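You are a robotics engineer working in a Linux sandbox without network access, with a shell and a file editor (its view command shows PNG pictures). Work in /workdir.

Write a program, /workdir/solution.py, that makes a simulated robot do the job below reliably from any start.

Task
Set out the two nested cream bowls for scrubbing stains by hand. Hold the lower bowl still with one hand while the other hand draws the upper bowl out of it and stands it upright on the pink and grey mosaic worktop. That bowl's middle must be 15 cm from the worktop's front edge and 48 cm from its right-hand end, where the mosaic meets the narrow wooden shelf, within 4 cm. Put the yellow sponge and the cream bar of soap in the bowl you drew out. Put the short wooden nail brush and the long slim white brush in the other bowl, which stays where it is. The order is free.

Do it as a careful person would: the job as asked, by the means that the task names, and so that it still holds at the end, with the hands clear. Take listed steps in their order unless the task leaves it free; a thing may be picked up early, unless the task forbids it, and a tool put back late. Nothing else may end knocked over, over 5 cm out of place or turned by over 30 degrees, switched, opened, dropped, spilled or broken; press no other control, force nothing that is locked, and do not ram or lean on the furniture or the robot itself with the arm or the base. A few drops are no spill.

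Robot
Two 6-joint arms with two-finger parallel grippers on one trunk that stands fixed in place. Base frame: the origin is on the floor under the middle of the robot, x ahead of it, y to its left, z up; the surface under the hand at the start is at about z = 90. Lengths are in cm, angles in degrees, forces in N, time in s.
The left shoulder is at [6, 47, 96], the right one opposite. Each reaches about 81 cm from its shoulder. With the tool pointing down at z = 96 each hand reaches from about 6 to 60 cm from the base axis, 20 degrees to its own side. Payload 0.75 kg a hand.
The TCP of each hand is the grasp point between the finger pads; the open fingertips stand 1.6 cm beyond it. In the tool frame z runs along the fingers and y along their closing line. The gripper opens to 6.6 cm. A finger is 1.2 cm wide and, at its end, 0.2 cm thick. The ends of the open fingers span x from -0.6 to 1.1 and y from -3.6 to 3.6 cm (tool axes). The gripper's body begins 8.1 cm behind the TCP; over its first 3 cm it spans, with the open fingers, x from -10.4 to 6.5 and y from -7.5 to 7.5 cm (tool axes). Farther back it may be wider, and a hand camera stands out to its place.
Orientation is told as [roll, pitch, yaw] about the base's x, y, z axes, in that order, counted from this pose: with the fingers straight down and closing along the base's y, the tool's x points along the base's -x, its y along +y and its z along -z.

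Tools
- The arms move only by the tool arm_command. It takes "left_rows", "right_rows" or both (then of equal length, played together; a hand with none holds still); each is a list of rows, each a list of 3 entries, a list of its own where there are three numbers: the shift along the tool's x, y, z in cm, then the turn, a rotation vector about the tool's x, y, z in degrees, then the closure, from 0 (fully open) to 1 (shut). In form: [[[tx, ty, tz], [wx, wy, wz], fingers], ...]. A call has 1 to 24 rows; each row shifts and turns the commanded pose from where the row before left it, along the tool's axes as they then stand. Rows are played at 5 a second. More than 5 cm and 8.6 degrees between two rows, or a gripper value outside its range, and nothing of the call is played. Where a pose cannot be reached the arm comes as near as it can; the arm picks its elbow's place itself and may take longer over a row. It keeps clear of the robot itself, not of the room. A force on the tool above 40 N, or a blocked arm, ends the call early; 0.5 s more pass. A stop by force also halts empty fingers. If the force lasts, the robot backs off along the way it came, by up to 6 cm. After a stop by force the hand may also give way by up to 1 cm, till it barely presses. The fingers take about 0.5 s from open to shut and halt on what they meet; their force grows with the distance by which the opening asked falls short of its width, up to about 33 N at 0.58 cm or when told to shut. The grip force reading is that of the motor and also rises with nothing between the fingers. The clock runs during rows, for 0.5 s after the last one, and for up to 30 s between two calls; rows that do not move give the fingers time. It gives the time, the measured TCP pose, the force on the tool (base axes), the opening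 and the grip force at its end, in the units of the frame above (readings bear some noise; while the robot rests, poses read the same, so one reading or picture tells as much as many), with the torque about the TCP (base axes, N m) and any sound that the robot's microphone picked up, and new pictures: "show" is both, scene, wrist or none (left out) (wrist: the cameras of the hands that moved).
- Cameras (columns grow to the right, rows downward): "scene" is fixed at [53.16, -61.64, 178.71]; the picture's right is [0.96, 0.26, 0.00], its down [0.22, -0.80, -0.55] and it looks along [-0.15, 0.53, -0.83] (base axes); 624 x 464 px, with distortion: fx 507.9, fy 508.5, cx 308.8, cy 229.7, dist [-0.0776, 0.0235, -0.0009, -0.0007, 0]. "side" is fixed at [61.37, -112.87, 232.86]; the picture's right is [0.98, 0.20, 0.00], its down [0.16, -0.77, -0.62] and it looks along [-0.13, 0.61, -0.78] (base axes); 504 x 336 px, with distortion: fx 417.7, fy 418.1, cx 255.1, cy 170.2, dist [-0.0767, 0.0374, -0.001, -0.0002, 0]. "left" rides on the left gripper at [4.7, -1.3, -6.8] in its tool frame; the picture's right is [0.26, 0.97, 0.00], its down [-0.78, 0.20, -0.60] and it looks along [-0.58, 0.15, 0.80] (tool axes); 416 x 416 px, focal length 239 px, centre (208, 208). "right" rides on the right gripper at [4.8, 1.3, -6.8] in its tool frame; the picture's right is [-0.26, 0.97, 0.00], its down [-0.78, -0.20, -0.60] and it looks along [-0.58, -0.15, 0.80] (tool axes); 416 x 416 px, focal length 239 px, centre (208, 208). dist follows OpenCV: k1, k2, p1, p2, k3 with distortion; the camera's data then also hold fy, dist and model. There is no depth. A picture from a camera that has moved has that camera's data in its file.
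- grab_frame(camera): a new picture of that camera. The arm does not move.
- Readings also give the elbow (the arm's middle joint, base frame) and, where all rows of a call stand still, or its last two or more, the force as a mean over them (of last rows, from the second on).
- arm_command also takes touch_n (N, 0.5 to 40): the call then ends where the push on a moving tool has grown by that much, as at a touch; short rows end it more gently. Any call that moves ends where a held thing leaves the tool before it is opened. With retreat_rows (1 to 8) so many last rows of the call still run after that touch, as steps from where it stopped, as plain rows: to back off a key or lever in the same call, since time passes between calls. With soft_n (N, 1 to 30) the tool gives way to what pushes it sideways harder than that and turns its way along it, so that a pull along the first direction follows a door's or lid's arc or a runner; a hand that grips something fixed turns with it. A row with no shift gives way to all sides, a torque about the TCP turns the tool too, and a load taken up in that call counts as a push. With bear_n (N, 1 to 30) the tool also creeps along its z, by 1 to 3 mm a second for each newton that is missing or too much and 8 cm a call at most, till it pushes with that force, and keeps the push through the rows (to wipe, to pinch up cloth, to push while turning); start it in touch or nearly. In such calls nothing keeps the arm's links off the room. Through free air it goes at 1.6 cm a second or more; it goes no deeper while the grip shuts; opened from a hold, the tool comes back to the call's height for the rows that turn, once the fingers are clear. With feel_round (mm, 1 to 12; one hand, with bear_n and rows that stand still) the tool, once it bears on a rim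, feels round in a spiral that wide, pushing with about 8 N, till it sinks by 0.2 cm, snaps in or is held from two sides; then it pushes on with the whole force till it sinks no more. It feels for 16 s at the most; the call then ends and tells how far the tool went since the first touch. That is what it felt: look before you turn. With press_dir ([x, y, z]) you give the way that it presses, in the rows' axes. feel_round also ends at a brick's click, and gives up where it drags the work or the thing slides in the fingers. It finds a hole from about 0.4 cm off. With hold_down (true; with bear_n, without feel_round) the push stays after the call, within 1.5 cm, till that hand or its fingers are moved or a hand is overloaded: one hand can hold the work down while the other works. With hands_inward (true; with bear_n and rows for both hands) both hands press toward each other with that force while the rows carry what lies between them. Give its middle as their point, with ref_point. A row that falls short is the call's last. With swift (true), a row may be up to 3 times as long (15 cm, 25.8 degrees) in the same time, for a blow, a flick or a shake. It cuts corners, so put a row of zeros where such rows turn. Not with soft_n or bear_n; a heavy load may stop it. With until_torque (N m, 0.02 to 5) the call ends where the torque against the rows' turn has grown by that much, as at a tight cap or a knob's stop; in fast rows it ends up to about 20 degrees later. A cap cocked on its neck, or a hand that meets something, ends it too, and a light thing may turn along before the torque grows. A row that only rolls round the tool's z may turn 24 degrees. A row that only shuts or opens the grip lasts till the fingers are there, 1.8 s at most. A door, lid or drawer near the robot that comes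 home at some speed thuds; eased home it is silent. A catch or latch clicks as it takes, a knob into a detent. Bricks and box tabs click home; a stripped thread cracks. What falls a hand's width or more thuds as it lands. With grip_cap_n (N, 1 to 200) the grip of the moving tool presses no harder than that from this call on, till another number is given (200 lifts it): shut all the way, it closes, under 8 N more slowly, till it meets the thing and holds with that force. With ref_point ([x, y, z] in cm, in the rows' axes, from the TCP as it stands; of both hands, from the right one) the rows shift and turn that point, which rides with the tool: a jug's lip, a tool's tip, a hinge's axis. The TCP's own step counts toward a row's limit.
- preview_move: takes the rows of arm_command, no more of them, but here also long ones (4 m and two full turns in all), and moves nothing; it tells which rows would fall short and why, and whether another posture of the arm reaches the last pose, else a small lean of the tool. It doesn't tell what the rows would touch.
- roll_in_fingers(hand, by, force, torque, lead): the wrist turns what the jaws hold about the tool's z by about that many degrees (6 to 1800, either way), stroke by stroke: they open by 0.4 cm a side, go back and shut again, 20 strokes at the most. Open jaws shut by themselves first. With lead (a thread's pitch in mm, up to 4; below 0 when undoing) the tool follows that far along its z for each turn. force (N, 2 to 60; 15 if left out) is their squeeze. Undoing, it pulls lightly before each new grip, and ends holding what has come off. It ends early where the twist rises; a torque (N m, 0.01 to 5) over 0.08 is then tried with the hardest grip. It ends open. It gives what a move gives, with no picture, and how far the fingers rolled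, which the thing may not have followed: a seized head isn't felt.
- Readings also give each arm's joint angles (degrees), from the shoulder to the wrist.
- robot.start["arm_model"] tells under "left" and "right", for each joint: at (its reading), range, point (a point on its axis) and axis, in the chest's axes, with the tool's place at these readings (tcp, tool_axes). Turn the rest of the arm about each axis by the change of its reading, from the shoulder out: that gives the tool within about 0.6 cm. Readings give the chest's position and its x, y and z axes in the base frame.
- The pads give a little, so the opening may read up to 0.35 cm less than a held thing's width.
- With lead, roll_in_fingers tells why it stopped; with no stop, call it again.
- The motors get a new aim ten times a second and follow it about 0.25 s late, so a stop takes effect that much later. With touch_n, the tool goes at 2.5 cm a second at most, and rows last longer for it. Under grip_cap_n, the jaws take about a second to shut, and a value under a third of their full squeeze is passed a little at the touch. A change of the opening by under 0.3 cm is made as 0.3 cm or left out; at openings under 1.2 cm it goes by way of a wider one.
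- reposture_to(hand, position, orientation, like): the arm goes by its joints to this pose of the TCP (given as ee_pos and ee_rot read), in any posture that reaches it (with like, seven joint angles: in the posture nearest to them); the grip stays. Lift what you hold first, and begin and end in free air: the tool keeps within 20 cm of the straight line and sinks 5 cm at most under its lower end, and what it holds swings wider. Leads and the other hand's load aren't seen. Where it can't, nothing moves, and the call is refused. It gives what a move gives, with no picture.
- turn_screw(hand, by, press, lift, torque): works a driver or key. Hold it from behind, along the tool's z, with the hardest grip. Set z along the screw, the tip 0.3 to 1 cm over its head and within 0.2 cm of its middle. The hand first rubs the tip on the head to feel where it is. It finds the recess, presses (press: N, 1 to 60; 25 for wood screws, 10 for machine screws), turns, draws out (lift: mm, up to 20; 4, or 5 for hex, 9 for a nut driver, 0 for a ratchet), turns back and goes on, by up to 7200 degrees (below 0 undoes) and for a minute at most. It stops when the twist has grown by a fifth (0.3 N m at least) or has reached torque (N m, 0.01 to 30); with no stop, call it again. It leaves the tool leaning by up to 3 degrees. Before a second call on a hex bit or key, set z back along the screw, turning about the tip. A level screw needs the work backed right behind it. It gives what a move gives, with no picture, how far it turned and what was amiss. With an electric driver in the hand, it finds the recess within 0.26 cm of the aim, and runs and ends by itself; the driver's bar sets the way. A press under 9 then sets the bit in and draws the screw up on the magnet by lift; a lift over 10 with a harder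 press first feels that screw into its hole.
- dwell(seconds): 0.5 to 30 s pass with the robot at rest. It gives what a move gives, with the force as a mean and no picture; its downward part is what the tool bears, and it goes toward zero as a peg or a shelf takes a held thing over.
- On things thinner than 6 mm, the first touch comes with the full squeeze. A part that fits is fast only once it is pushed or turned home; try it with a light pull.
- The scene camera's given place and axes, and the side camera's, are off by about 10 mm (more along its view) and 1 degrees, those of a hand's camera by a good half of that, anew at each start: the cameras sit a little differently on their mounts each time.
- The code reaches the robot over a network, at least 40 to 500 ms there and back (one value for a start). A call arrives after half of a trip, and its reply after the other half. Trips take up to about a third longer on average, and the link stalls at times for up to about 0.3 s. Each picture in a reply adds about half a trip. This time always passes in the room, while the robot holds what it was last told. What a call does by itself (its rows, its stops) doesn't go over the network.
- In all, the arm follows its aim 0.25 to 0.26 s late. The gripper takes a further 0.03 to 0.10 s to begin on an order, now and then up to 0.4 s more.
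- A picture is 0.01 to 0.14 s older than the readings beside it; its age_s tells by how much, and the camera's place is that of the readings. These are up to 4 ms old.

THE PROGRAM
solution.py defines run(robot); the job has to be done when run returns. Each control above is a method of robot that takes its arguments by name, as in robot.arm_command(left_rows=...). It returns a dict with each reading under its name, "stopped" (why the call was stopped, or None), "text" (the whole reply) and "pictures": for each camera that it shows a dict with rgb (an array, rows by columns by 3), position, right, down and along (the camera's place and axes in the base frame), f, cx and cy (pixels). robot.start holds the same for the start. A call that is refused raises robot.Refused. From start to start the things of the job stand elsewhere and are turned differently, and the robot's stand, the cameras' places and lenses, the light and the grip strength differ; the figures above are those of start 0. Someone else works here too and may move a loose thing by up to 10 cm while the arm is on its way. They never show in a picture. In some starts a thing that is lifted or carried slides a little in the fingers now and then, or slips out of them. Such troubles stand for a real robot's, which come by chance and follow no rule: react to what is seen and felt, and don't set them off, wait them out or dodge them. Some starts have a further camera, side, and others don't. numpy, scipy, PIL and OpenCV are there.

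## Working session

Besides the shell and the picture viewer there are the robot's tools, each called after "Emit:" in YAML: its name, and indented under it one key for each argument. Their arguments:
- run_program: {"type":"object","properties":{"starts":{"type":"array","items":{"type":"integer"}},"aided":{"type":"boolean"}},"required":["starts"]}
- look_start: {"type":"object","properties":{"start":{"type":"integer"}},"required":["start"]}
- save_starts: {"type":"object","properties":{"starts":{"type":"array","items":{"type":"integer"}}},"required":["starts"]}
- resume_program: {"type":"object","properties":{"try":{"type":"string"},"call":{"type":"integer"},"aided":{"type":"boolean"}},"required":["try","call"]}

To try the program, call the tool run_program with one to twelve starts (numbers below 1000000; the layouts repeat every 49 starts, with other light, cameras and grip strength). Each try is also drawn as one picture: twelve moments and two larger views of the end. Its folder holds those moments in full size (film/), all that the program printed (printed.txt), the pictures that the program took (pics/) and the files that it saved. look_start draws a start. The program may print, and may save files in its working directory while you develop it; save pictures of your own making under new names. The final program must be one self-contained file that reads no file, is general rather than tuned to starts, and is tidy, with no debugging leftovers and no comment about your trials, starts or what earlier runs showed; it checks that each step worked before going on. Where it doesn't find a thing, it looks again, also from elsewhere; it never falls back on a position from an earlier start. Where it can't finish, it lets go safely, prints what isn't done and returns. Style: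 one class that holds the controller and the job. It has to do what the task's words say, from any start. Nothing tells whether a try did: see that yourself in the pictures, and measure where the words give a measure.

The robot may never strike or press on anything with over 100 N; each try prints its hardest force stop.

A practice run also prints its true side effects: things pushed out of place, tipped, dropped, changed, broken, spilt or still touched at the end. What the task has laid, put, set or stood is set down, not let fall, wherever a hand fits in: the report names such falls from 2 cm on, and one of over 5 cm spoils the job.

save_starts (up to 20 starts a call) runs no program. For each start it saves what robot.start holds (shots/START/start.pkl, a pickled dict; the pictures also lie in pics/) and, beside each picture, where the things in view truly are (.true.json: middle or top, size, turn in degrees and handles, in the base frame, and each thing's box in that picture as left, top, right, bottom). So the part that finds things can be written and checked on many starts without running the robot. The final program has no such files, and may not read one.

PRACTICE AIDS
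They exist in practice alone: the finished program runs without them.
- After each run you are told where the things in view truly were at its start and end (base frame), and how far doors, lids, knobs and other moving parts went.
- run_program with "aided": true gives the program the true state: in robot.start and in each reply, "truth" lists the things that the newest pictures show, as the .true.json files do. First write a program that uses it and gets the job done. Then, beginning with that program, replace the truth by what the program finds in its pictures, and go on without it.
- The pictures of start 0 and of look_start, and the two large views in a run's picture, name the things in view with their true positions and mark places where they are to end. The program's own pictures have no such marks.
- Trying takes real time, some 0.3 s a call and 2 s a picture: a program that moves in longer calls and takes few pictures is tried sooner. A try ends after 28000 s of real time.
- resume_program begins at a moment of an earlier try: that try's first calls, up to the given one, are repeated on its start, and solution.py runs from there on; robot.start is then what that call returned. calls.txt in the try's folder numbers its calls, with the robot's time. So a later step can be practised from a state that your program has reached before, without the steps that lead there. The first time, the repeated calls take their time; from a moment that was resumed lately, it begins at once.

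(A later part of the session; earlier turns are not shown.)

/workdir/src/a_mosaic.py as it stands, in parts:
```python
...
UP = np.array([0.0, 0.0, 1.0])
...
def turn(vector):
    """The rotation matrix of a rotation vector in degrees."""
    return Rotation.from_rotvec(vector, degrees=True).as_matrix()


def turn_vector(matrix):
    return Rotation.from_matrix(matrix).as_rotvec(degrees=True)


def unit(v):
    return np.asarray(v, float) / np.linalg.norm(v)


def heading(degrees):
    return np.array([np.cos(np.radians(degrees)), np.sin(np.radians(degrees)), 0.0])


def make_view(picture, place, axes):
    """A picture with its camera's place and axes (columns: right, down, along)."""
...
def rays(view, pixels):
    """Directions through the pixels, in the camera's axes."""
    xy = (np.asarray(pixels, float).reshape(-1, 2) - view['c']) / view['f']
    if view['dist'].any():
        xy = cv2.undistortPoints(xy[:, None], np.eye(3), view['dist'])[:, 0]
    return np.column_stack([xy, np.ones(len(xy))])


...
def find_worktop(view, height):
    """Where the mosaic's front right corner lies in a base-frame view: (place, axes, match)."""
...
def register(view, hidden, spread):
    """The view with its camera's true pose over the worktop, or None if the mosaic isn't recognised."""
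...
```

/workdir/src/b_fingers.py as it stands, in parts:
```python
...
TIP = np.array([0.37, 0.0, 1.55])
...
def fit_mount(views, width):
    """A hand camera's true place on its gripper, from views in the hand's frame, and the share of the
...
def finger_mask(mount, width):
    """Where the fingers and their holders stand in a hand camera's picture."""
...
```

View /workdir/v/g.png

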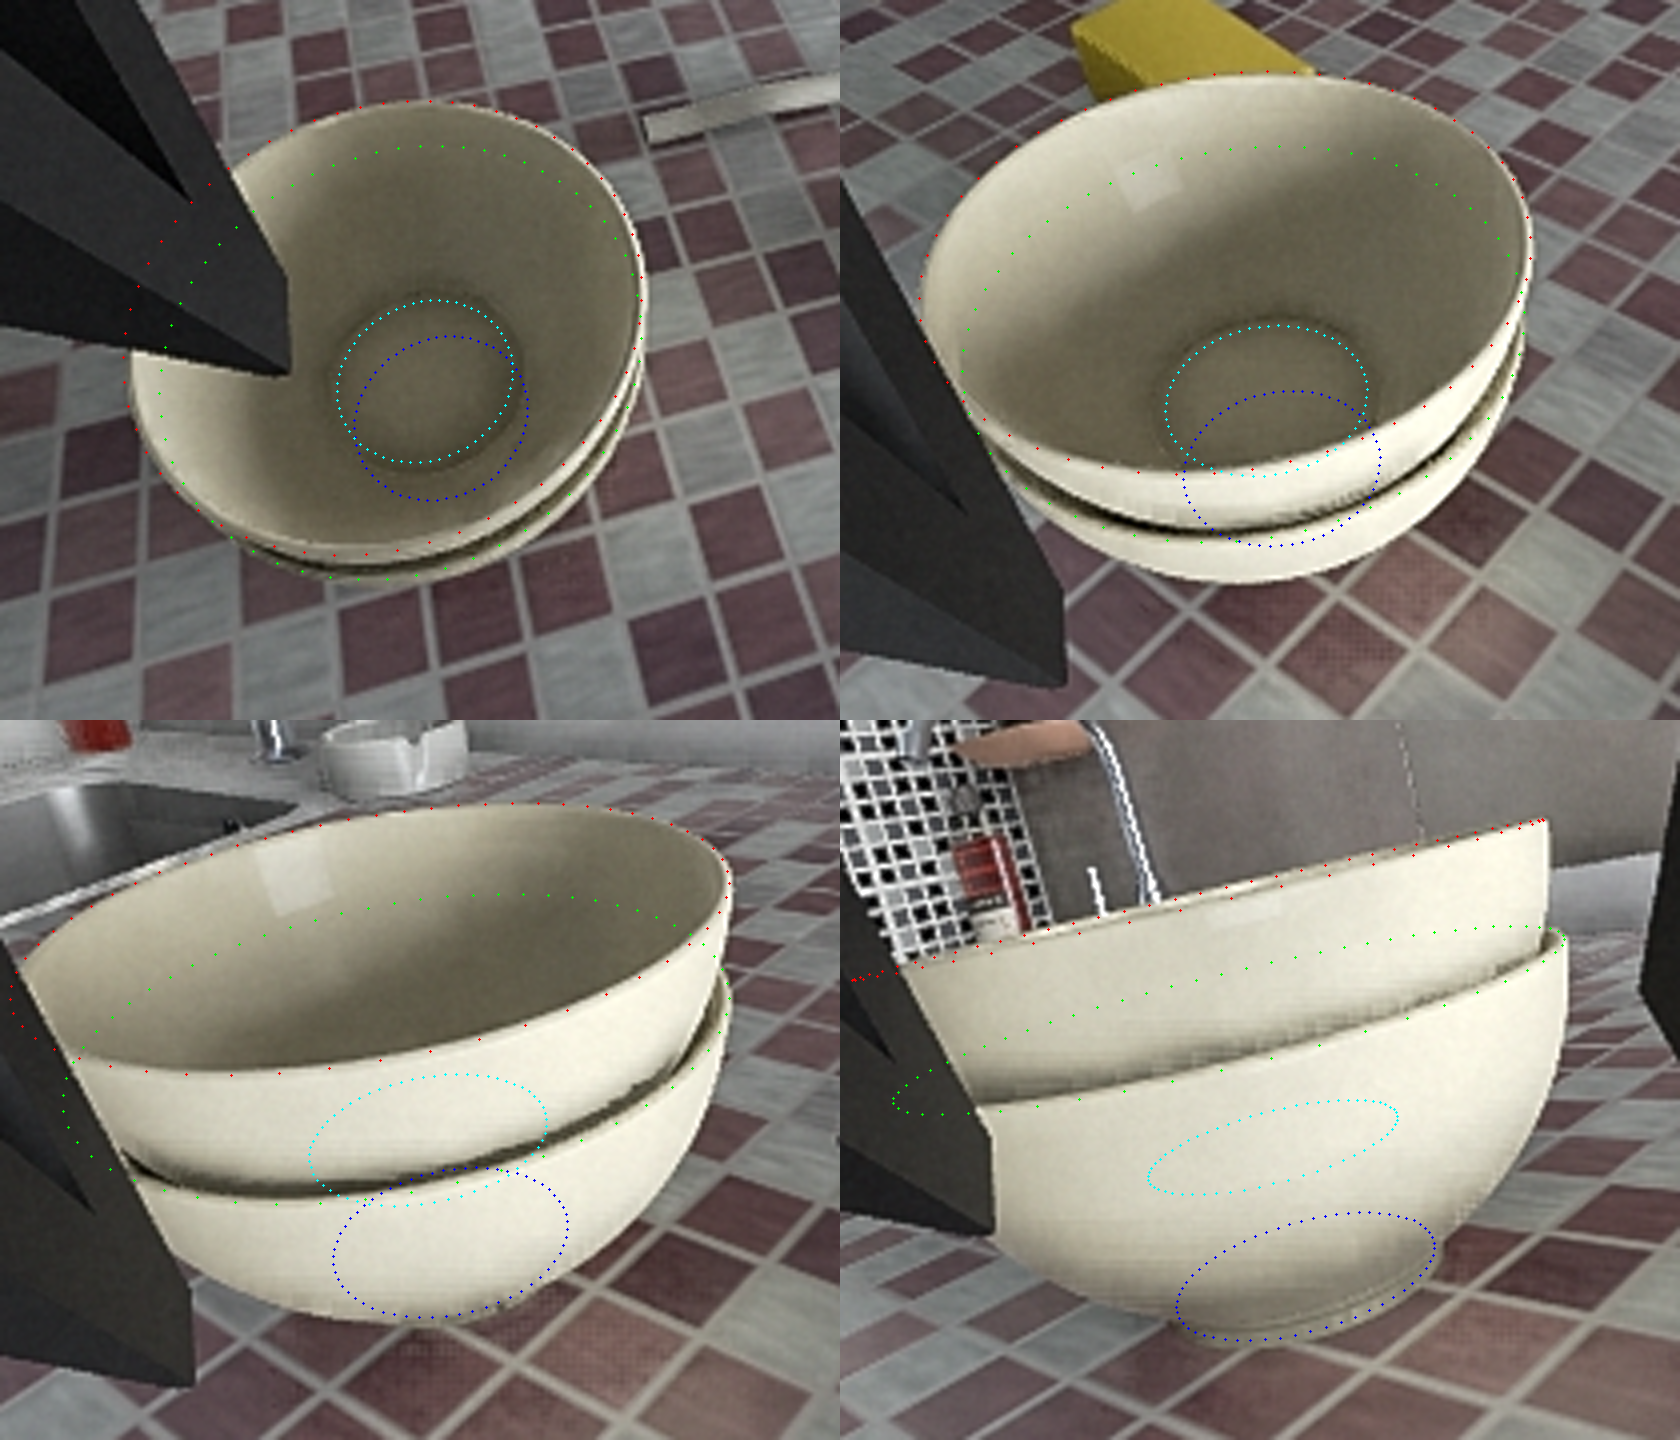

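```bash
cd /workdir; cat >> prof.py <<'E'
print()
for pts in ([(1568,960),(1567,990),(1565,1020),(1560,1050),(1553,1080),(1542,1110),(1528,1140),(1510,1170),(1490,1195),(1468,1220),(1445,1240)],[(1548,822),(1548,850),(1547,880),(1544,910),(1541,940)]):
    P=np.array(pts)-[840,720]; P=(np.array([839,719])-P+.5)/4-.5+[x0,y0]; d=rays(g,P)@g['R'].T
    for z in np.arange(0.5,9.6,.5):
        t=(z-g['p'][2])/d[:,2]; print(z,np.linalg.norm((g['p']+d*t[:,None]-B)[:,:2],axis=1).min().round(2),end='; ')
    print()
E
python3 prof.py | tail -2
cat > src/d_control.py <<'E'


# ---------------------------------------------------------------- the controller

HANDS = ('left', 'right')
DOWN = np.diag([-1.0, 1.0, -1.0])
FULL_WIDTH = 6.6


class Trouble(Exception):
    """A step has failed in a way that the job can't recover from."""


def attitude(lean, yaw):
    """Tool axes: pointing down and turned by yaw, then tilted so that the fingers point along the
    horizontal vector lean, by its length in degrees."""
    return turn(np.cross(lean, UP)) @ turn(UP * yaw) @ DOWN


def lean_and_yaw(axes, about):
    """The inverse of attitude, with the yaw within half a turn of about."""
    flat = axes[:, 2] * [1, 1, 0]
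    lean = flat / max(np.linalg.norm(flat), 1e-9) * np.degrees(np.arctan2(np.linalg.norm(flat), -axes[2, 2]))
    upright = turn(np.cross(lean, UP)).T @ axes @ DOWN
    yaw = np.degrees(np.arctan2(upright[1, 0], upright[0, 0]))
    return lean, (yaw - about + 180) % 360 - 180 + about


class Job:
    """Poses are in the worktop's frame: from the mosaic's front right corner, x to the back, y to the left."""

    def __init__(self, robot):
        self.robot = robot
        self.reply = robot.start
        self.origin, self.axes = np.zeros(3), np.eye(3)
        self.aim = {}
        self.closure = dict.fromkeys(HANDS, 0.0)
        self.offset = {hand: np.zeros(3) for hand in HANDS}
        self.skew = {hand: np.zeros(3) for hand in HANDS}
        self.located = dict.fromkeys(HANDS, False)
        self.mount, self.mount_fit, self.mount_views = {}, dict.fromkeys(HANDS, 0.0), {hand: [] for hand in HANDS}
        self.fixed = {}
        self.shoulder, self.links = {}, {}

    # ------------------------------------------------------------ where the hands are

    def read(self, hand):
        """The fingertips' pose as the motors tell it."""
        axes = Rotation.from_euler('xyz', self.reply[hand + '_ee_rot'], degrees=True).as_matrix() @ DOWN
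        place = np.array(self.reply[hand + '_ee_pos']) + axes @ TIP
        return (place - self.origin) @ self.axes, self.axes.T @ axes

    def width(self, hand):
        return self.reply[hand + '_gripper_width']

    def wrist(self, hand, place, axes):
        """From the shoulder to the wrist."""
        return place - axes @ (TIP + UP * self.links[hand][2]) - self.shoulder[hand]

    def skew_axes(self, hand, place, axes):
        """The directions in which the joints' play turns the hand: two level ones and the tool's own."""
        out = unit(self.wrist(hand, place, axes) * [1, 1, 0])
        return np.column_stack([out, np.cross(UP, out), axes[:, 2]])

    def pose(self, hand):
        """The fingertips' pose, corrected by what the hand's camera last showed."""
        place, axes = self.read(hand)
        return place + self.offset[hand], turn(self.skew_axes(hand, place, axes) @ self.skew[hand]) @ axes

    def as_read(self, hand, place, axes):
        """The reading at which the hand truly has this pose."""
        return place - self.offset[hand], turn(-self.skew_axes(hand, place, axes) @ self.skew[hand]) @ axes

    def posture(self, hand, place, axes):
        """For a true pose: the reach to spare, and the wrist's bend and roll in degrees."""
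        place, axes = self.as_read(hand, place, axes)
        upper, fore, _ = self.links[hand]
        wrist = self.wrist(hand, place, axes)
        reach = np.linalg.norm(wrist)
        side = unit(np.cross(UP, wrist))
        slope = np.arccos(np.clip((fore ** 2 + reach ** 2 - upper ** 2) / (2 * fore * reach), -1, 1))
        forearm = turn(side * np.degrees(slope)) @ wrist / reach
        hinge = np.cross(forearm, axes[:, 2])
        bend = np.degrees(np.arctan2(np.linalg.norm(hinge), forearm @ axes[:, 2]))
        roll = np.degrees(np.arctan2(hinge @ axes[:, 0], hinge @ axes[:, 1]))
        return upper + fore - reach, bend * np.sign(hinge @ side), roll

    def can_reach(self, hand, place, axes, spare=1.0):
        left_over, bend, roll = self.posture(hand, place, axes)
        return left_over > spare and 22 < bend < 122 and abs(roll) < 150

    def facing(self, hand, place):
        """The direction from the hand's shoulder to a place, in degrees."""
        x, y, _ = place - self.shoulder[hand]
        return np.degrees(np.arctan2(y, x))

    # ------------------------------------------------------------ moving

    def rows_to(self, hand, path, step, closure):
        """Rows that take the hand's aim through the poses of path, which are as the motors tell them."""
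        place, axes = self.aim[hand]
        rows = []
        for goal, goal_axes in path:
            start = place
            lean, yaw = lean_and_yaw(axes, self.facing(hand, place))
            goal_lean, goal_yaw = lean_and_yaw(goal_axes, self.facing(hand, goal))
            swing = np.hypot(np.linalg.norm(goal_lean - lean), goal_yaw - yaw)
            count = max(1, int(np.ceil(max(np.linalg.norm(goal - start) / step, swing / min(7.0, 3.5 * step + 1)))))
            for share in np.arange(1, count + 1) / count:
                next_place = start + share * (goal - start)
                next_axes = attitude(lean + share * (goal_lean - lean), yaw + share * (goal_yaw - yaw))
                shift = next_place - next_axes @ TIP - (place - axes @ TIP)
                rows.append([(shift @ axes).tolist(), turn_vector(axes.T @ next_axes).tolist(), closure])
                place, axes = next_place, next_axes
        self.aim[hand] = place, axes
        return rows

    def play(self, hand, path, step=4.0, closure=None, rest=0, **options):
        """Play a path of aims. Returns why the robot stopped early, or None."""
        if closure is not None:
            self.closure[hand] = float(np.clip(closure, 0, 1))
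        rows = self.rows_to(hand, path, step, self.closure[hand])
        rows += [[[0, 0, 0], [0, 0, 0], self.closure[hand]]] * rest
        for first in range(0, len(rows), 24):
            self.reply = self.robot.arm_command(**{hand + '_rows': rows[first:first + 24]}, **options)
            if self.reply['stopped']:
                break
        place, axes = self.read(hand)
        aim, aim_axes = self.aim[hand]
        if self.reply['stopped'] or np.linalg.norm(place - aim) > 4 or np.linalg.norm(turn_vector(axes @ aim_axes.T)) > 9:
            self.aim[hand] = place, axes
        return self.reply['stopped']

    def move(self, hand, *poses, **options):
        """Go through these true poses."""
        return self.play(hand, [self.as_read(hand, *pose) for pose in poses], **options)

    def shift(self, hand, by, **options):
        """Shift the aim, so that the hand keeps its lag behind it."""
        place, axes = self.aim[hand]
        return self.play(hand, [(place + by, axes)], **options)

    def settle(self, hand, place, axes, tolerance=0.15, tries=5):
        """Work off the lag of the soft joints till the hand is at a true pose."""
        for _ in range(tries):
            now, now_axes = self.pose(hand)
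            gap, twist = place - now, turn_vector(axes @ now_axes.T)
            if np.linalg.norm(gap) < tolerance and np.linalg.norm(twist) < 2.5:
                break
            aim, aim_axes = self.aim[hand]
            self.play(hand, [(aim + gap, turn(twist * (np.linalg.norm(twist) > 2)) @ aim_axes)], step=1.5)
        return np.linalg.norm(place - self.pose(hand)[0])

    def set_fingers(self, hand, width, rest=2, **options):
        self.play(hand, [], closure=1 - width / FULL_WIDTH, rest=rest + 1, **options)

    # ------------------------------------------------------------ looking

    def given_view(self, picture):
        axes = np.column_stack([picture['right'], picture['down'], picture['along']])
        return make_view(picture, (np.array(picture['position']) - self.origin) @ self.axes, self.axes.T @ axes)

    def picture(self, camera):
        return self.robot.grab_frame(camera=camera)['pictures'][camera]

    def look(self, hand):
        """A view of the hand's camera with its true pose, which also corrects the hand's; None if the
        mosaic isn't recognised."""
        picture = self.picture(hand)
        place, axes = self.read(hand)
        if self.mount_fit[hand] < 0.97 and len(self.mount_views[hand]) < 8 and self.width(hand) > FULL_WIDTH - 0.1:
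            view = self.given_view(picture)
            self.mount_views[hand].append({**view, 'p': (view['p'] - place) @ axes, 'R': axes.T @ view['R']})
            mount, fit = fit_mount(self.mount_views[hand][-3:], self.width(hand))
            if fit > self.mount_fit[hand]:
                self.mount[hand], self.mount_fit[hand] = mount, fit
        mount = self.mount[hand]
        guess, guess_axes = self.pose(hand)
        view = make_view(picture, guess + guess_axes @ mount['p'], guess_axes @ mount['R'])
        view['hidden'] = finger_mask(mount, self.width(hand))
        view = register(view, view['hidden'], 3 if self.located[hand] else 9)
        if view is None:
            return None
        true_axes = view['R'] @ mount['R'].T
        true_place = view['p'] - true_axes @ mount['p']
        if np.linalg.norm(true_place - guess) > (1.6 if self.located[hand] else 4.5):
            return None
        self.offset[hand] = true_place - place
        self.skew[hand] = np.linalg.solve(self.skew_axes(hand, place, axes), turn_vector(true_axes @ axes.T))
        self.located[hand] = True
        return view

    def set_up(self):
        """Find the worktop in the fixed cameras' pictures and take its frame."""
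        start = self.robot.start
        pictures = {name: start['pictures'][name] for name in ('scene', 'side') if name in start['pictures']}
        for name, picture in pictures.items():
            self.origin, self.axes = np.zeros(3), np.eye(3)
            self.origin, self.axes = find_worktop(self.given_view(picture), 90.0)
            given = self.given_view(picture)
            view = register(given, np.zeros(given['rgb'].shape[:2], bool), 3)
            if view is not None and view['quality'][1] > 300:
                break
        else:
            raise Trouble('the mosaic worktop was not found')
        yaw = turn_vector(self.axes @ given['R'] @ view['R'].T)[2]
        self.axes = turn(UP * yaw * (abs(yaw) > 3))
        self.origin[:2] = (picture['position'] - self.axes @ view['p'])[:2]
        chest, chest_axes = np.array(start['chest position']), np.array(start['chest axes'])
        for hand in HANDS:
            model = start['arm_model'][hand]
            joints = np.array([model['point'][1], model['point'][3], model['point'][5], model['tcp']])
            self.shoulder[hand] = (chest + joints[0] @ chest_axes - self.origin) @ self.axes
            self.links[hand] = np.linalg.norm(np.diff(joints, axis=0), axis=1)
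            self.aim[hand] = self.read(hand)
E
cat > src/x_dev.py <<'E'


import pickle
class Tap:
    """Development only: records every reply."""
    def __init__(s,robot): s.r=robot; s.start=robot.start; s.Refused=robot.Refused; s.log=[('start',{},robot.start)]
    def __getattr__(s,n):
        def f(**k):
            r=getattr(s.r,n)(**k); s.log.append((n,k,r)); return r
        return f
def say(j,h,tag):
    p,R=j.pose(h); r=j.reply
    t=[x for x in r.get('truth',[]) if x['name']=='cereal bowl']; o=j.true_o
    print(tag,h,'n',len(j.robot.log)-1,'tip',p.round(2),'lag',(j.read(h)[0]-j.aim[h][0]).round(2),'F',r[h+'_wrist_force'],'w',r[h+'_gripper_width'],r[h+'_grasp_force'],[((np.array(x['centre'])-o).round(1).tolist(),x['tilt']) for x in t],r['stopped'] or '')
E
cat > src/x_exp1.py <<'E'
def run(robot):
    j=Job(Tap(robot)); T=robot.start['truth']; w=[t for t in T if t['name']=='mosaic worktop'][0]['top']; j.true_o=np.array([w[0]-26,w[1]-34,90])
    B=np.array([t for t in T if t['name']=='cereal bowl'][0]['centre'])-j.true_o; B[2]=0
    j.set_up(); print(j.origin-j.true_o)
    h='right'
    j.move('left',(np.array([10,62,22.]),attitude(np.zeros(3),0)))
    j.move(h,(np.array([10,10,20.]),attitude(np.zeros(3),20))); j.look(h)
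    j.move(h,(np.array([14,14,16.]),attitude(np.zeros(3),10))); j.look(h); print(j.mount_fit,j.offset,j.skew)
    az=-100; out=heading(az); tilt=TILT
    R=attitude(-out*tilt,az+90)
    print(R.round(2),j.posture(h,B+out*7.5+UP*7,R))
    W=2.5
    def at(r,z): return B+out*r+UP*z-R[:,1]*W/2*np.sign(R[:,1]@-out)
    j.move(h,(at(9.5,11),R)); j.look(h); say(j,h,'near')
    j.move(h,(at(8.2,8.2),R),closure=1-W/6.6,step=1.5); j.look(h); say(j,h,'near')
    j.settle(h,at(7.6,7.8),R,.1); j.look(h); say(j,h,'pre')
    for r,z in((7.3,7.4),(7.1,7.1),(7.0,6.9),(6.95,6.7),(6.9,6.5),(6.85,6.3),(6.8,6.1)):
        j.settle(h,at(r,z),R,.08,3); v=j.look(h); 
        p,Rr=j.pose(h); f=p+Rr[:,1]*j.width(h)/2*np.sign(R[:,1]@-out)-B
        say(j,h,'in %s %s: r %.2f z %.2f'%(r,z,f@out,f[2]))
    j.picture('scene')
    for W in(2.0,1.5,1.0,.6):
        j.play(h,[(j.aim[h][0]+R[:,1]*.25*np.sign(R[:,1]@-out),j.aim[h][1])],closure=1-W/6.6,rest=1); j.look(h); say(j,h,'close')
    j.set_fingers(h,0,rest=6,grip_cap_n=10); j.look(h); say(j,h,'shut'); j.picture('scene')
    j.shift(h,out*.8,step=.3); j.look(h); say(j,h,'pull')
    j.shift(h,out*.8,step=.3); j.look(h); say(j,h,'pull')
    pickle.dump(j.robot.log,open('log.pkl','wb'))
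    print('-'*1500)
TILT=33
E
cat src/a_mosaic.py src/b_fingers.py src/d_control.py src/x_dev.py src/x_exp1.py > solution.py
```

```text
0.5 3.66; 1.0 4.16; 1.5 4.84; 2.0 5.37; 2.5 5.87; 3.0 6.24; 3.5 6.54; 4.0 6.79; 4.5 6.98; 5.0 7.16; 5.5 7.34; 6.0 7.57; 6.5 7.58; 7.0 8.73; 7.5 10.68; 8.0 13.09; 8.5 15.75; 9.0 18.54; 9.5 21.42; 
0.5 46.95; 1.0 43.3; 1.5 39.65; 2.0 36.02; 2.5 32.4; 3.0 28.8; 3.5 25.22; 4.0 21.69; 4.5 18.23; 5.0 14.88; 5.5 11.74; 6.0 9.03; 6.5 7.26; 7.0 7.16; 7.5 7.2; 8.0 7.31; 8.5 7.88; 9.0 10.94; 9.5 17.56; 
```

Emit:
run_program:
  starts: [0]
  aided: true

```text
start 0: the program ran to its end; ended at 56 s after 55 calls; force stops 1, the hardest at 40 N; side effects: cereal bowl is still touched; cereal bowl is still touched; picture: runs/006_start0/film.png
truly, at the start (base frame, cm): cereal bowl middle [37.7, -6.0, 93.4], turned -90.0 degrees; cereal bowl middle [37.7, -6.0, 95.9], turned -108.0 degrees; mosaic worktop top [49.0, -1.0, 90.0], turned -90.0 degrees; nail brush middle [38.6, -30.1, 91.7], turned 24.0 degrees; stain brush middle [47.8, -24.6, 91.3], turned 177.0 degrees; sponge middle [51.0, 11.5, 91.4]; soap bar middle [34.7, 30.9, 91.0], turned 67.0 degrees; tap spout middle [70.5, 54.1, 114.8], turned to 0.0 degrees (shut 0.0, open 40.0)
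truly, at the end (base frame, cm): cereal bowl middle [37.9, -6.6, 94.3], turned -92.0 degrees; cereal bowl middle [38.0, -7.1, 96.7], turned -111.0 degrees; mosaic worktop top [49.0, -1.0, 90.0], turned -90.0 degrees; nail brush middle [38.6, -30.1, 91.7], turned 24.0 degrees; stain brush middle [47.8, -24.6, 91.3], turned 177.0 degrees; sponge middle [51.0, 11.5, 91.4]; soap bar middle [34.7, 30.9, 91.0], turned 67.0 degrees; soap box lid middle [65.5, -46.2, 90.4], turned -90.0 degrees
truly, parts that move: tap spout turns from 0 (shut) to 40 (open) degrees: 0 at the start, 0 to 0 on the way, 0 at the end
n 42 tip [13.55 21.45  6.35] lag [0.55 0.25 2.58] F [-2.3, -6.3, 19.7] w 2.13 4.5 [([14.8, 29.2, 3.5], 1), ([15.0, 29.5, 5.9], 1)] 
close right n 44 tip [13.58 21.64  6.49] lag [0.55 0.23 2.59] F [-12.3, -11.8, 14.8] w 1.62 3.6 [([14.9, 29.2, 3.5], 1), ([15.0, 29.5, 5.9], 1)] 
close right n 46 tip [13.6  21.79  6.61] lag [0.53 0.19 2.56] F [-12.9, -12.5, 14.7] w 1.1 3.0 [([14.9, 29.2, 3.5], 2), ([15.0, 29.4, 6.0], 2)] 
close right n 48 tip [13.65 21.95  6.73] lag [0.53 0.14 2.51] F [-12.4, -13.1, 14.5] w 0.7 3.1 [([14.9, 29.2, 3.5], 2), ([15.0, 29.4, 6.0], 2)] 
shut right n 50 tip [13.71 22.06  6.8 ] lag [0.61 0.25 2.61] F [-6.6, -9.1, 18.6] w 0.42 10.2 [([14.9, 29.3, 3.5], 2), ([15.1, 29.4, 6.0], 2)] 
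pull right n 53 tip [13.56 21.41  6.4 ] lag [0.6  0.39 2.21] F [-0.2, -4.0, 15.1] w 0.0 26.4 [([14.9, 28.9, 3.9], 9), ([15.1, 28.8, 6.4], 9)] 
pull right n 55 tip [13.34 20.28  5.17] lag [0.52 0.05 0.98] F [4.1, -0.4, 10.8] w 0.0 26.1 [([14.9, 28.4, 4.3], 18), ([15.0, 27.9, 6.7], 18)] 
------------------------------------------------------------------------------------------------------------------------------------------------------------------------------------------------------------------------------------------------------------------------------------------------------------------------------------------------------------------------------------------------------------------------------------------------------------------------------------------------------------------------------------------------------------------------------------------------------------------------------------------------------------------------------------------------------------------------------------------------------------------------------------------------------------------------------------------------------------------------------------------------------------------------------------------------------------------------------------------------------------------------------------------------------------------------------------------------------------------------------------------------------------------------------------------------------------------------------------------------------------------------------------------------------------------------------------------------------------------------------------------------------------------------------------------------------------------------------------------------------------------------------------------------------------
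```

```bash
cd /workdir && ls -la . src runs && wc -l src/*.py && cat src/d_control.py
```

```text
.:
total 5704
drwxr-xr-x  8 agent agent    4096 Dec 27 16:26 .
drwxr-xr-x 22 root  root     4096 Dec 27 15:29 ..
-rw-r--r--  1 agent agent    1803 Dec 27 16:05 base_exp.py
-rw-r--r--  1 agent agent    1748 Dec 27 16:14 bundle.py
-rw-r--r--  1 agent agent  302218 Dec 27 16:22 fing.pkl
-rw-r--r--  1 agent agent     309 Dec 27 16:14 fing.py
-rw-r--r--  1 agent agent     704 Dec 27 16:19 fing2.py
-rw-r--r--  1 agent agent    2086 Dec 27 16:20 fing3.py
-rw-r--r--  1 agent agent    1185 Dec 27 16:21 fing4.py
-rw-r--r--  1 agent agent    1636 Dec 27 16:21 fing5.py
-rw-r--r--  1 agent agent    2931 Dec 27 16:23 fing6.py
-rw-r--r--  1 agent agent     799 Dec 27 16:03 geo.py
-rw-r--r--  1 agent agent     664 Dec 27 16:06 grid.py
-rw-r--r--  1 agent agent   97989 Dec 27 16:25 kin.pkl
-rw-r--r--  1 agent agent    1807 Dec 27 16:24 kin1.py
-rw-r--r--  1 agent agent     873 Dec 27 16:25 kin2.py
-rw-r--r--  1 agent agent    2180 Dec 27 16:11 lattice.py
-rw-r--r--  1 agent agent 5292212 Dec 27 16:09 map.pkl
-rw-r--r--  1 agent agent    3570 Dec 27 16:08 mkmap.py
-rw-r--r--  1 agent agent     628 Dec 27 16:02 mont.py
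drwxr-xr-x  2 agent agent    4096 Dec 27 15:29 pics
-rw-r--r--  1 agent agent    2165 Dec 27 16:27 prof.py
drwxr-xr-x  8 agent agent    4096 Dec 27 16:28 runs
drwxr-xr-x 42 agent agent    4096 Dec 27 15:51 shots
-rw-r--r--  1 agent agent   28625 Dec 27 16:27 solution.py
drwxr-xr-x  2 agent agent    4096 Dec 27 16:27 src
drwxr-xr-x  3 agent agent    4096 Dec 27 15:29 start0
-rw-r--r--  1 agent agent     713 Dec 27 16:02 summ.py
-rw-r--r--  1 agent agent     927 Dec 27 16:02 summ2.py
-rw-r--r--  1 agent agent     736 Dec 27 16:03 t1.py
-rw-r--r--  1 agent agent     965 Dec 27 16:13 t2.py
drwxr-xr-x  2 agent agent    4096 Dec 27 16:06 v

runs:
total 32
drwxr-xr-x 8 agent agent 4096 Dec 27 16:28 .
drwxr-xr-x 8 agent agent 4096 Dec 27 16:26 ..
drwxr-xr-x 3 agent agent 4096 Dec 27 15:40 002_start1
drwxr-xr-x 4 agent agent 4096 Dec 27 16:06 004_start0
drwxr-xr-x 4 agent agent 4096 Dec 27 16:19 005_start1
drwxr-xr-x 4 agent agent 4096 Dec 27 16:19 005_start4
drwxr-xr-x 4 agent agent 4096 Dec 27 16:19 005_start9
drwxr-xr-x 4 agent agent 4096 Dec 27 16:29 006_start0

src:
total 44
drwxr-xr-x 2 agent agent  4096 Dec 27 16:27 .
drwxr-xr-x 8 agent agent  4096 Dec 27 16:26 ..
-rw-r--r-- 1 agent agent 11843 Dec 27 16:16 a_mosaic.py
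-rw-r--r-- 1 agent agent  3604 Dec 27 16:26 b_fingers.py
-rw-r--r-- 1 agent agent 10773 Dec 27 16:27 d_control.py
-rw-r--r-- 1 agent agent   704 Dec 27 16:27 x_dev.py
-rw-r--r-- 1 agent agent  1701 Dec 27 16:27 x_exp1.py
  285 src/a_mosaic.py
   67 src/b_fingers.py
  215 src/d_control.py
   14 src/x_dev.py
   29 src/x_exp1.py
  610 total


# ---------------------------------------------------------------- the controller

HANDS = ('left', 'right')
DOWN = np.diag([-1.0, 1.0, -1.0])
FULL_WIDTH = 6.6


class Trouble(Exception):
    """A step has failed in a way that the job can't recover from."""


def attitude(lean, yaw):
    """Tool axes: pointing down and turned by yaw, then tilted so that the fingers point along the
    horizontal vector lean, by its length in degrees."""
    return turn(np.cross(lean, UP)) @ turn(UP * yaw) @ DOWN


def lean_and_yaw(axes, about):
    """The inverse of attitude, with the yaw within half a turn of about."""
    flat = axes[:, 2] * [1, 1, 0]
    lean = flat / max(np.linalg.norm(flat), 1e-9) * np.degrees(np.arctan2(np.linalg.norm(flat), -axes[2, 2]))
    upright = turn(np.cross(lean, UP)).T @ axes @ DOWN
    yaw = np.degrees(np.arctan2(upright[1, 0], upright[0, 0]))
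    return lean, (yaw - about + 180) % 360 - 180 + about


class Job:
    """Poses are in the worktop's frame: from the mosaic's front right corner, x to the back, y to the left."""

    def __init__(self, robot):
        self.robot = robot
        self.reply = robot.start
        self.origin, self.axes = np.zeros(3), np.eye(3)
        self.aim = {}
        self.closure = dict.fromkeys(HANDS, 0.0)
        self.offset = {hand: np.zeros(3) for hand in HANDS}
        self.skew = {hand: np.zeros(3) for hand in HANDS}
        self.located = dict.fromkeys(HANDS, False)
        self.mount, self.mount_fit, self.mount_views = {}, dict.fromkeys(HANDS, 0.0), {hand: [] for hand in HANDS}
        self.fixed = {}
        self.shoulder, self.links = {}, {}

    # ------------------------------------------------------------ where the hands are

    def read(self, hand):
        """The fingertips' pose as the motors tell it."""
        axes = Rotation.from_euler('xyz', self.reply[hand + '_ee_rot'], degrees=True).as_matrix() @ DOWN
        place = np.array(self.reply[hand + '_ee_pos']) + axes @ TIP
        return (place - self.origin) @ self.axes, self.axes.T @ axes

    def width(self, hand):
        return self.reply[hand + '_gripper_width']

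    def wrist(self, hand, place, axes):
        """From the shoulder to the wrist."""
        return place - axes @ (TIP + UP * self.links[hand][2]) - self.shoulder[hand]

    def skew_axes(self, hand, place, axes):
        """The directions in which the joints' play turns the hand: two level ones and the tool's own."""
        out = unit(self.wrist(hand, place, axes) * [1, 1, 0])
        return np.column_stack([out, np.cross(UP, out), axes[:, 2]])

    def pose(self, hand):
        """The fingertips' pose, corrected by what the hand's camera last showed."""
        place, axes = self.read(hand)
        return place + self.offset[hand], turn(self.skew_axes(hand, place, axes) @ self.skew[hand]) @ axes

    def as_read(self, hand, place, axes):
        """The reading at which the hand truly has this pose."""
        return place - self.offset[hand], turn(-self.skew_axes(hand, place, axes) @ self.skew[hand]) @ axes

    def posture(self, hand, place, axes):
        """For a true pose: the reach to spare, and the wrist's bend and roll in degrees."""
        place, axes = self.as_read(hand, place, axes)
        upper, fore, _ = self.links[hand]
        wrist = self.wrist(hand, place, axes)
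        reach = np.linalg.norm(wrist)
        side = unit(np.cross(UP, wrist))
        slope = np.arccos(np.clip((fore ** 2 + reach ** 2 - upper ** 2) / (2 * fore * reach), -1, 1))
        forearm = turn(side * np.degrees(slope)) @ wrist / reach
        hinge = np.cross(forearm, axes[:, 2])
        bend = np.degrees(np.arctan2(np.linalg.norm(hinge), forearm @ axes[:, 2]))
        roll = np.degrees(np.arctan2(hinge @ axes[:, 0], hinge @ axes[:, 1]))
        return upper + fore - reach, bend * np.sign(hinge @ side), roll

    def can_reach(self, hand, place, axes, spare=1.0):
        left_over, bend, roll = self.posture(hand, place, axes)
        return left_over > spare and 22 < bend < 122 and abs(roll) < 150

    def facing(self, hand, place):
        """The direction from the hand's shoulder to a place, in degrees."""
        x, y, _ = place - self.shoulder[hand]
        return np.degrees(np.arctan2(y, x))

    # ------------------------------------------------------------ moving

    def rows_to(self, hand, path, step, closure):
        """Rows that take the hand's aim through the poses of path, which are as the motors tell them."""
        place, axes = self.aim[hand]
        rows = []
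        for goal, goal_axes in path:
            start = place
            lean, yaw = lean_and_yaw(axes, self.facing(hand, place))
            goal_lean, goal_yaw = lean_and_yaw(goal_axes, self.facing(hand, goal))
            swing = np.hypot(np.linalg.norm(goal_lean - lean), goal_yaw - yaw)
            count = max(1, int(np.ceil(max(np.linalg.norm(goal - start) / step, swing / min(7.0, 3.5 * step + 1)))))
            for share in np.arange(1, count + 1) / count:
                next_place = start + share * (goal - start)
                next_axes = attitude(lean + share * (goal_lean - lean), yaw + share * (goal_yaw - yaw))
                shift = next_place - next_axes @ TIP - (place - axes @ TIP)
                rows.append([(shift @ axes).tolist(), turn_vector(axes.T @ next_axes).tolist(), closure])
                place, axes = next_place, next_axes
        self.aim[hand] = place, axes
        return rows

    def play(self, hand, path, step=4.0, closure=None, rest=0, **options):
        """Play a path of aims. Returns why the robot stopped early, or None."""
        if closure is not None:
            self.closure[hand] = float(np.clip(closure, 0, 1))
        rows = self.rows_to(hand, path, step, self.closure[hand])
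        rows += [[[0, 0, 0], [0, 0, 0], self.closure[hand]]] * rest
        for first in range(0, len(rows), 24):
            self.reply = self.robot.arm_command(**{hand + '_rows': rows[first:first + 24]}, **options)
            if self.reply['stopped']:
                break
        place, axes = self.read(hand)
        aim, aim_axes = self.aim[hand]
        if self.reply['stopped'] or np.linalg.norm(place - aim) > 4 or np.linalg.norm(turn_vector(axes @ aim_axes.T)) > 9:
            self.aim[hand] = place, axes
        return self.reply['stopped']

    def move(self, hand, *poses, **options):
        """Go through these true poses."""
        return self.play(hand, [self.as_read(hand, *pose) for pose in poses], **options)

    def shift(self, hand, by, **options):
        """Shift the aim, so that the hand keeps its lag behind it."""
        place, axes = self.aim[hand]
        return self.play(hand, [(place + by, axes)], **options)

    def settle(self, hand, place, axes, tolerance=0.15, tries=5):
        """Work off the lag of the soft joints till the hand is at a true pose."""
        for _ in range(tries):
            now, now_axes = self.pose(hand)
            gap, twist = place - now, turn_vector(axes @ now_axes.T)
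            if np.linalg.norm(gap) < tolerance and np.linalg.norm(twist) < 2.5:
                break
            aim, aim_axes = self.aim[hand]
            self.play(hand, [(aim + gap, turn(twist * (np.linalg.norm(twist) > 2)) @ aim_axes)], step=1.5)
        return np.linalg.norm(place - self.pose(hand)[0])

    def set_fingers(self, hand, width, rest=2, **options):
        self.play(hand, [], closure=1 - width / FULL_WIDTH, rest=rest + 1, **options)

    # ------------------------------------------------------------ looking

    def given_view(self, picture):
        axes = np.column_stack([picture['right'], picture['down'], picture['along']])
        return make_view(picture, (np.array(picture['position']) - self.origin) @ self.axes, self.axes.T @ axes)

    def picture(self, camera):
        return self.robot.grab_frame(camera=camera)['pictures'][camera]

    def look(self, hand):
        """A view of the hand's camera with its true pose, which also corrects the hand's; None if the
        mosaic isn't recognised."""
        picture = self.picture(hand)
        place, axes = self.read(hand)
        if self.mount_fit[hand] < 0.97 and len(self.mount_views[hand]) < 8 and self.width(hand) > FULL_WIDTH - 0.1:
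            view = self.given_view(picture)
            self.mount_views[hand].append({**view, 'p': (view['p'] - place) @ axes, 'R': axes.T @ view['R']})
            mount, fit = fit_mount(self.mount_views[hand][-3:], self.width(hand))
            if fit > self.mount_fit[hand]:
                self.mount[hand], self.mount_fit[hand] = mount, fit
        mount = self.mount[hand]
        guess, guess_axes = self.pose(hand)
        view = make_view(picture, guess + guess_axes @ mount['p'], guess_axes @ mount['R'])
        view['hidden'] = finger_mask(mount, self.width(hand))
        view = register(view, view['hidden'], 3 if self.located[hand] else 9)
        if view is None:
            return None
        true_axes = view['R'] @ mount['R'].T
        true_place = view['p'] - true_axes @ mount['p']
        if np.linalg.norm(true_place - guess) > (1.6 if self.located[hand] else 4.5):
            return None
        self.offset[hand] = true_place - place
        self.skew[hand] = np.linalg.solve(self.skew_axes(hand, place, axes), turn_vector(true_axes @ axes.T))
        self.located[hand] = True
        return view

    def set_up(self):
        """Find the worktop in the fixed cameras' pictures and take its frame."""
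        start = self.robot.start
        pictures = {name: start['pictures'][name] for name in ('scene', 'side') if name in start['pictures']}
        for name, picture in pictures.items():
            self.origin, self.axes = np.zeros(3), np.eye(3)
            self.origin, self.axes = find_worktop(self.given_view(picture), 90.0)
            given = self.given_view(picture)
            view = register(given, np.zeros(given['rgb'].shape[:2], bool), 3)
            if view is not None and view['quality'][1] > 300:
                break
        else:
            raise Trouble('the mosaic worktop was not found')
        yaw = turn_vector(self.axes @ given['R'] @ view['R'].T)[2]
        self.axes = turn(UP * yaw * (abs(yaw) > 3))
        self.origin[:2] = (picture['position'] - self.axes @ view['p'])[:2]
        chest, chest_axes = np.array(start['chest position']), np.array(start['chest axes'])
        for hand in HANDS:
            model = start['arm_model'][hand]
            joints = np.array([model['point'][1], model['point'][3], model['point'][5], model['tcp']])
            self.shoulder[hand] = (chest + joints[0] @ chest_axes - self.origin) @ self.axes
            self.links[hand] = np.linalg.norm(np.diff(joints, axis=0), axis=1)
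            self.aim[hand] = self.read(hand)
```

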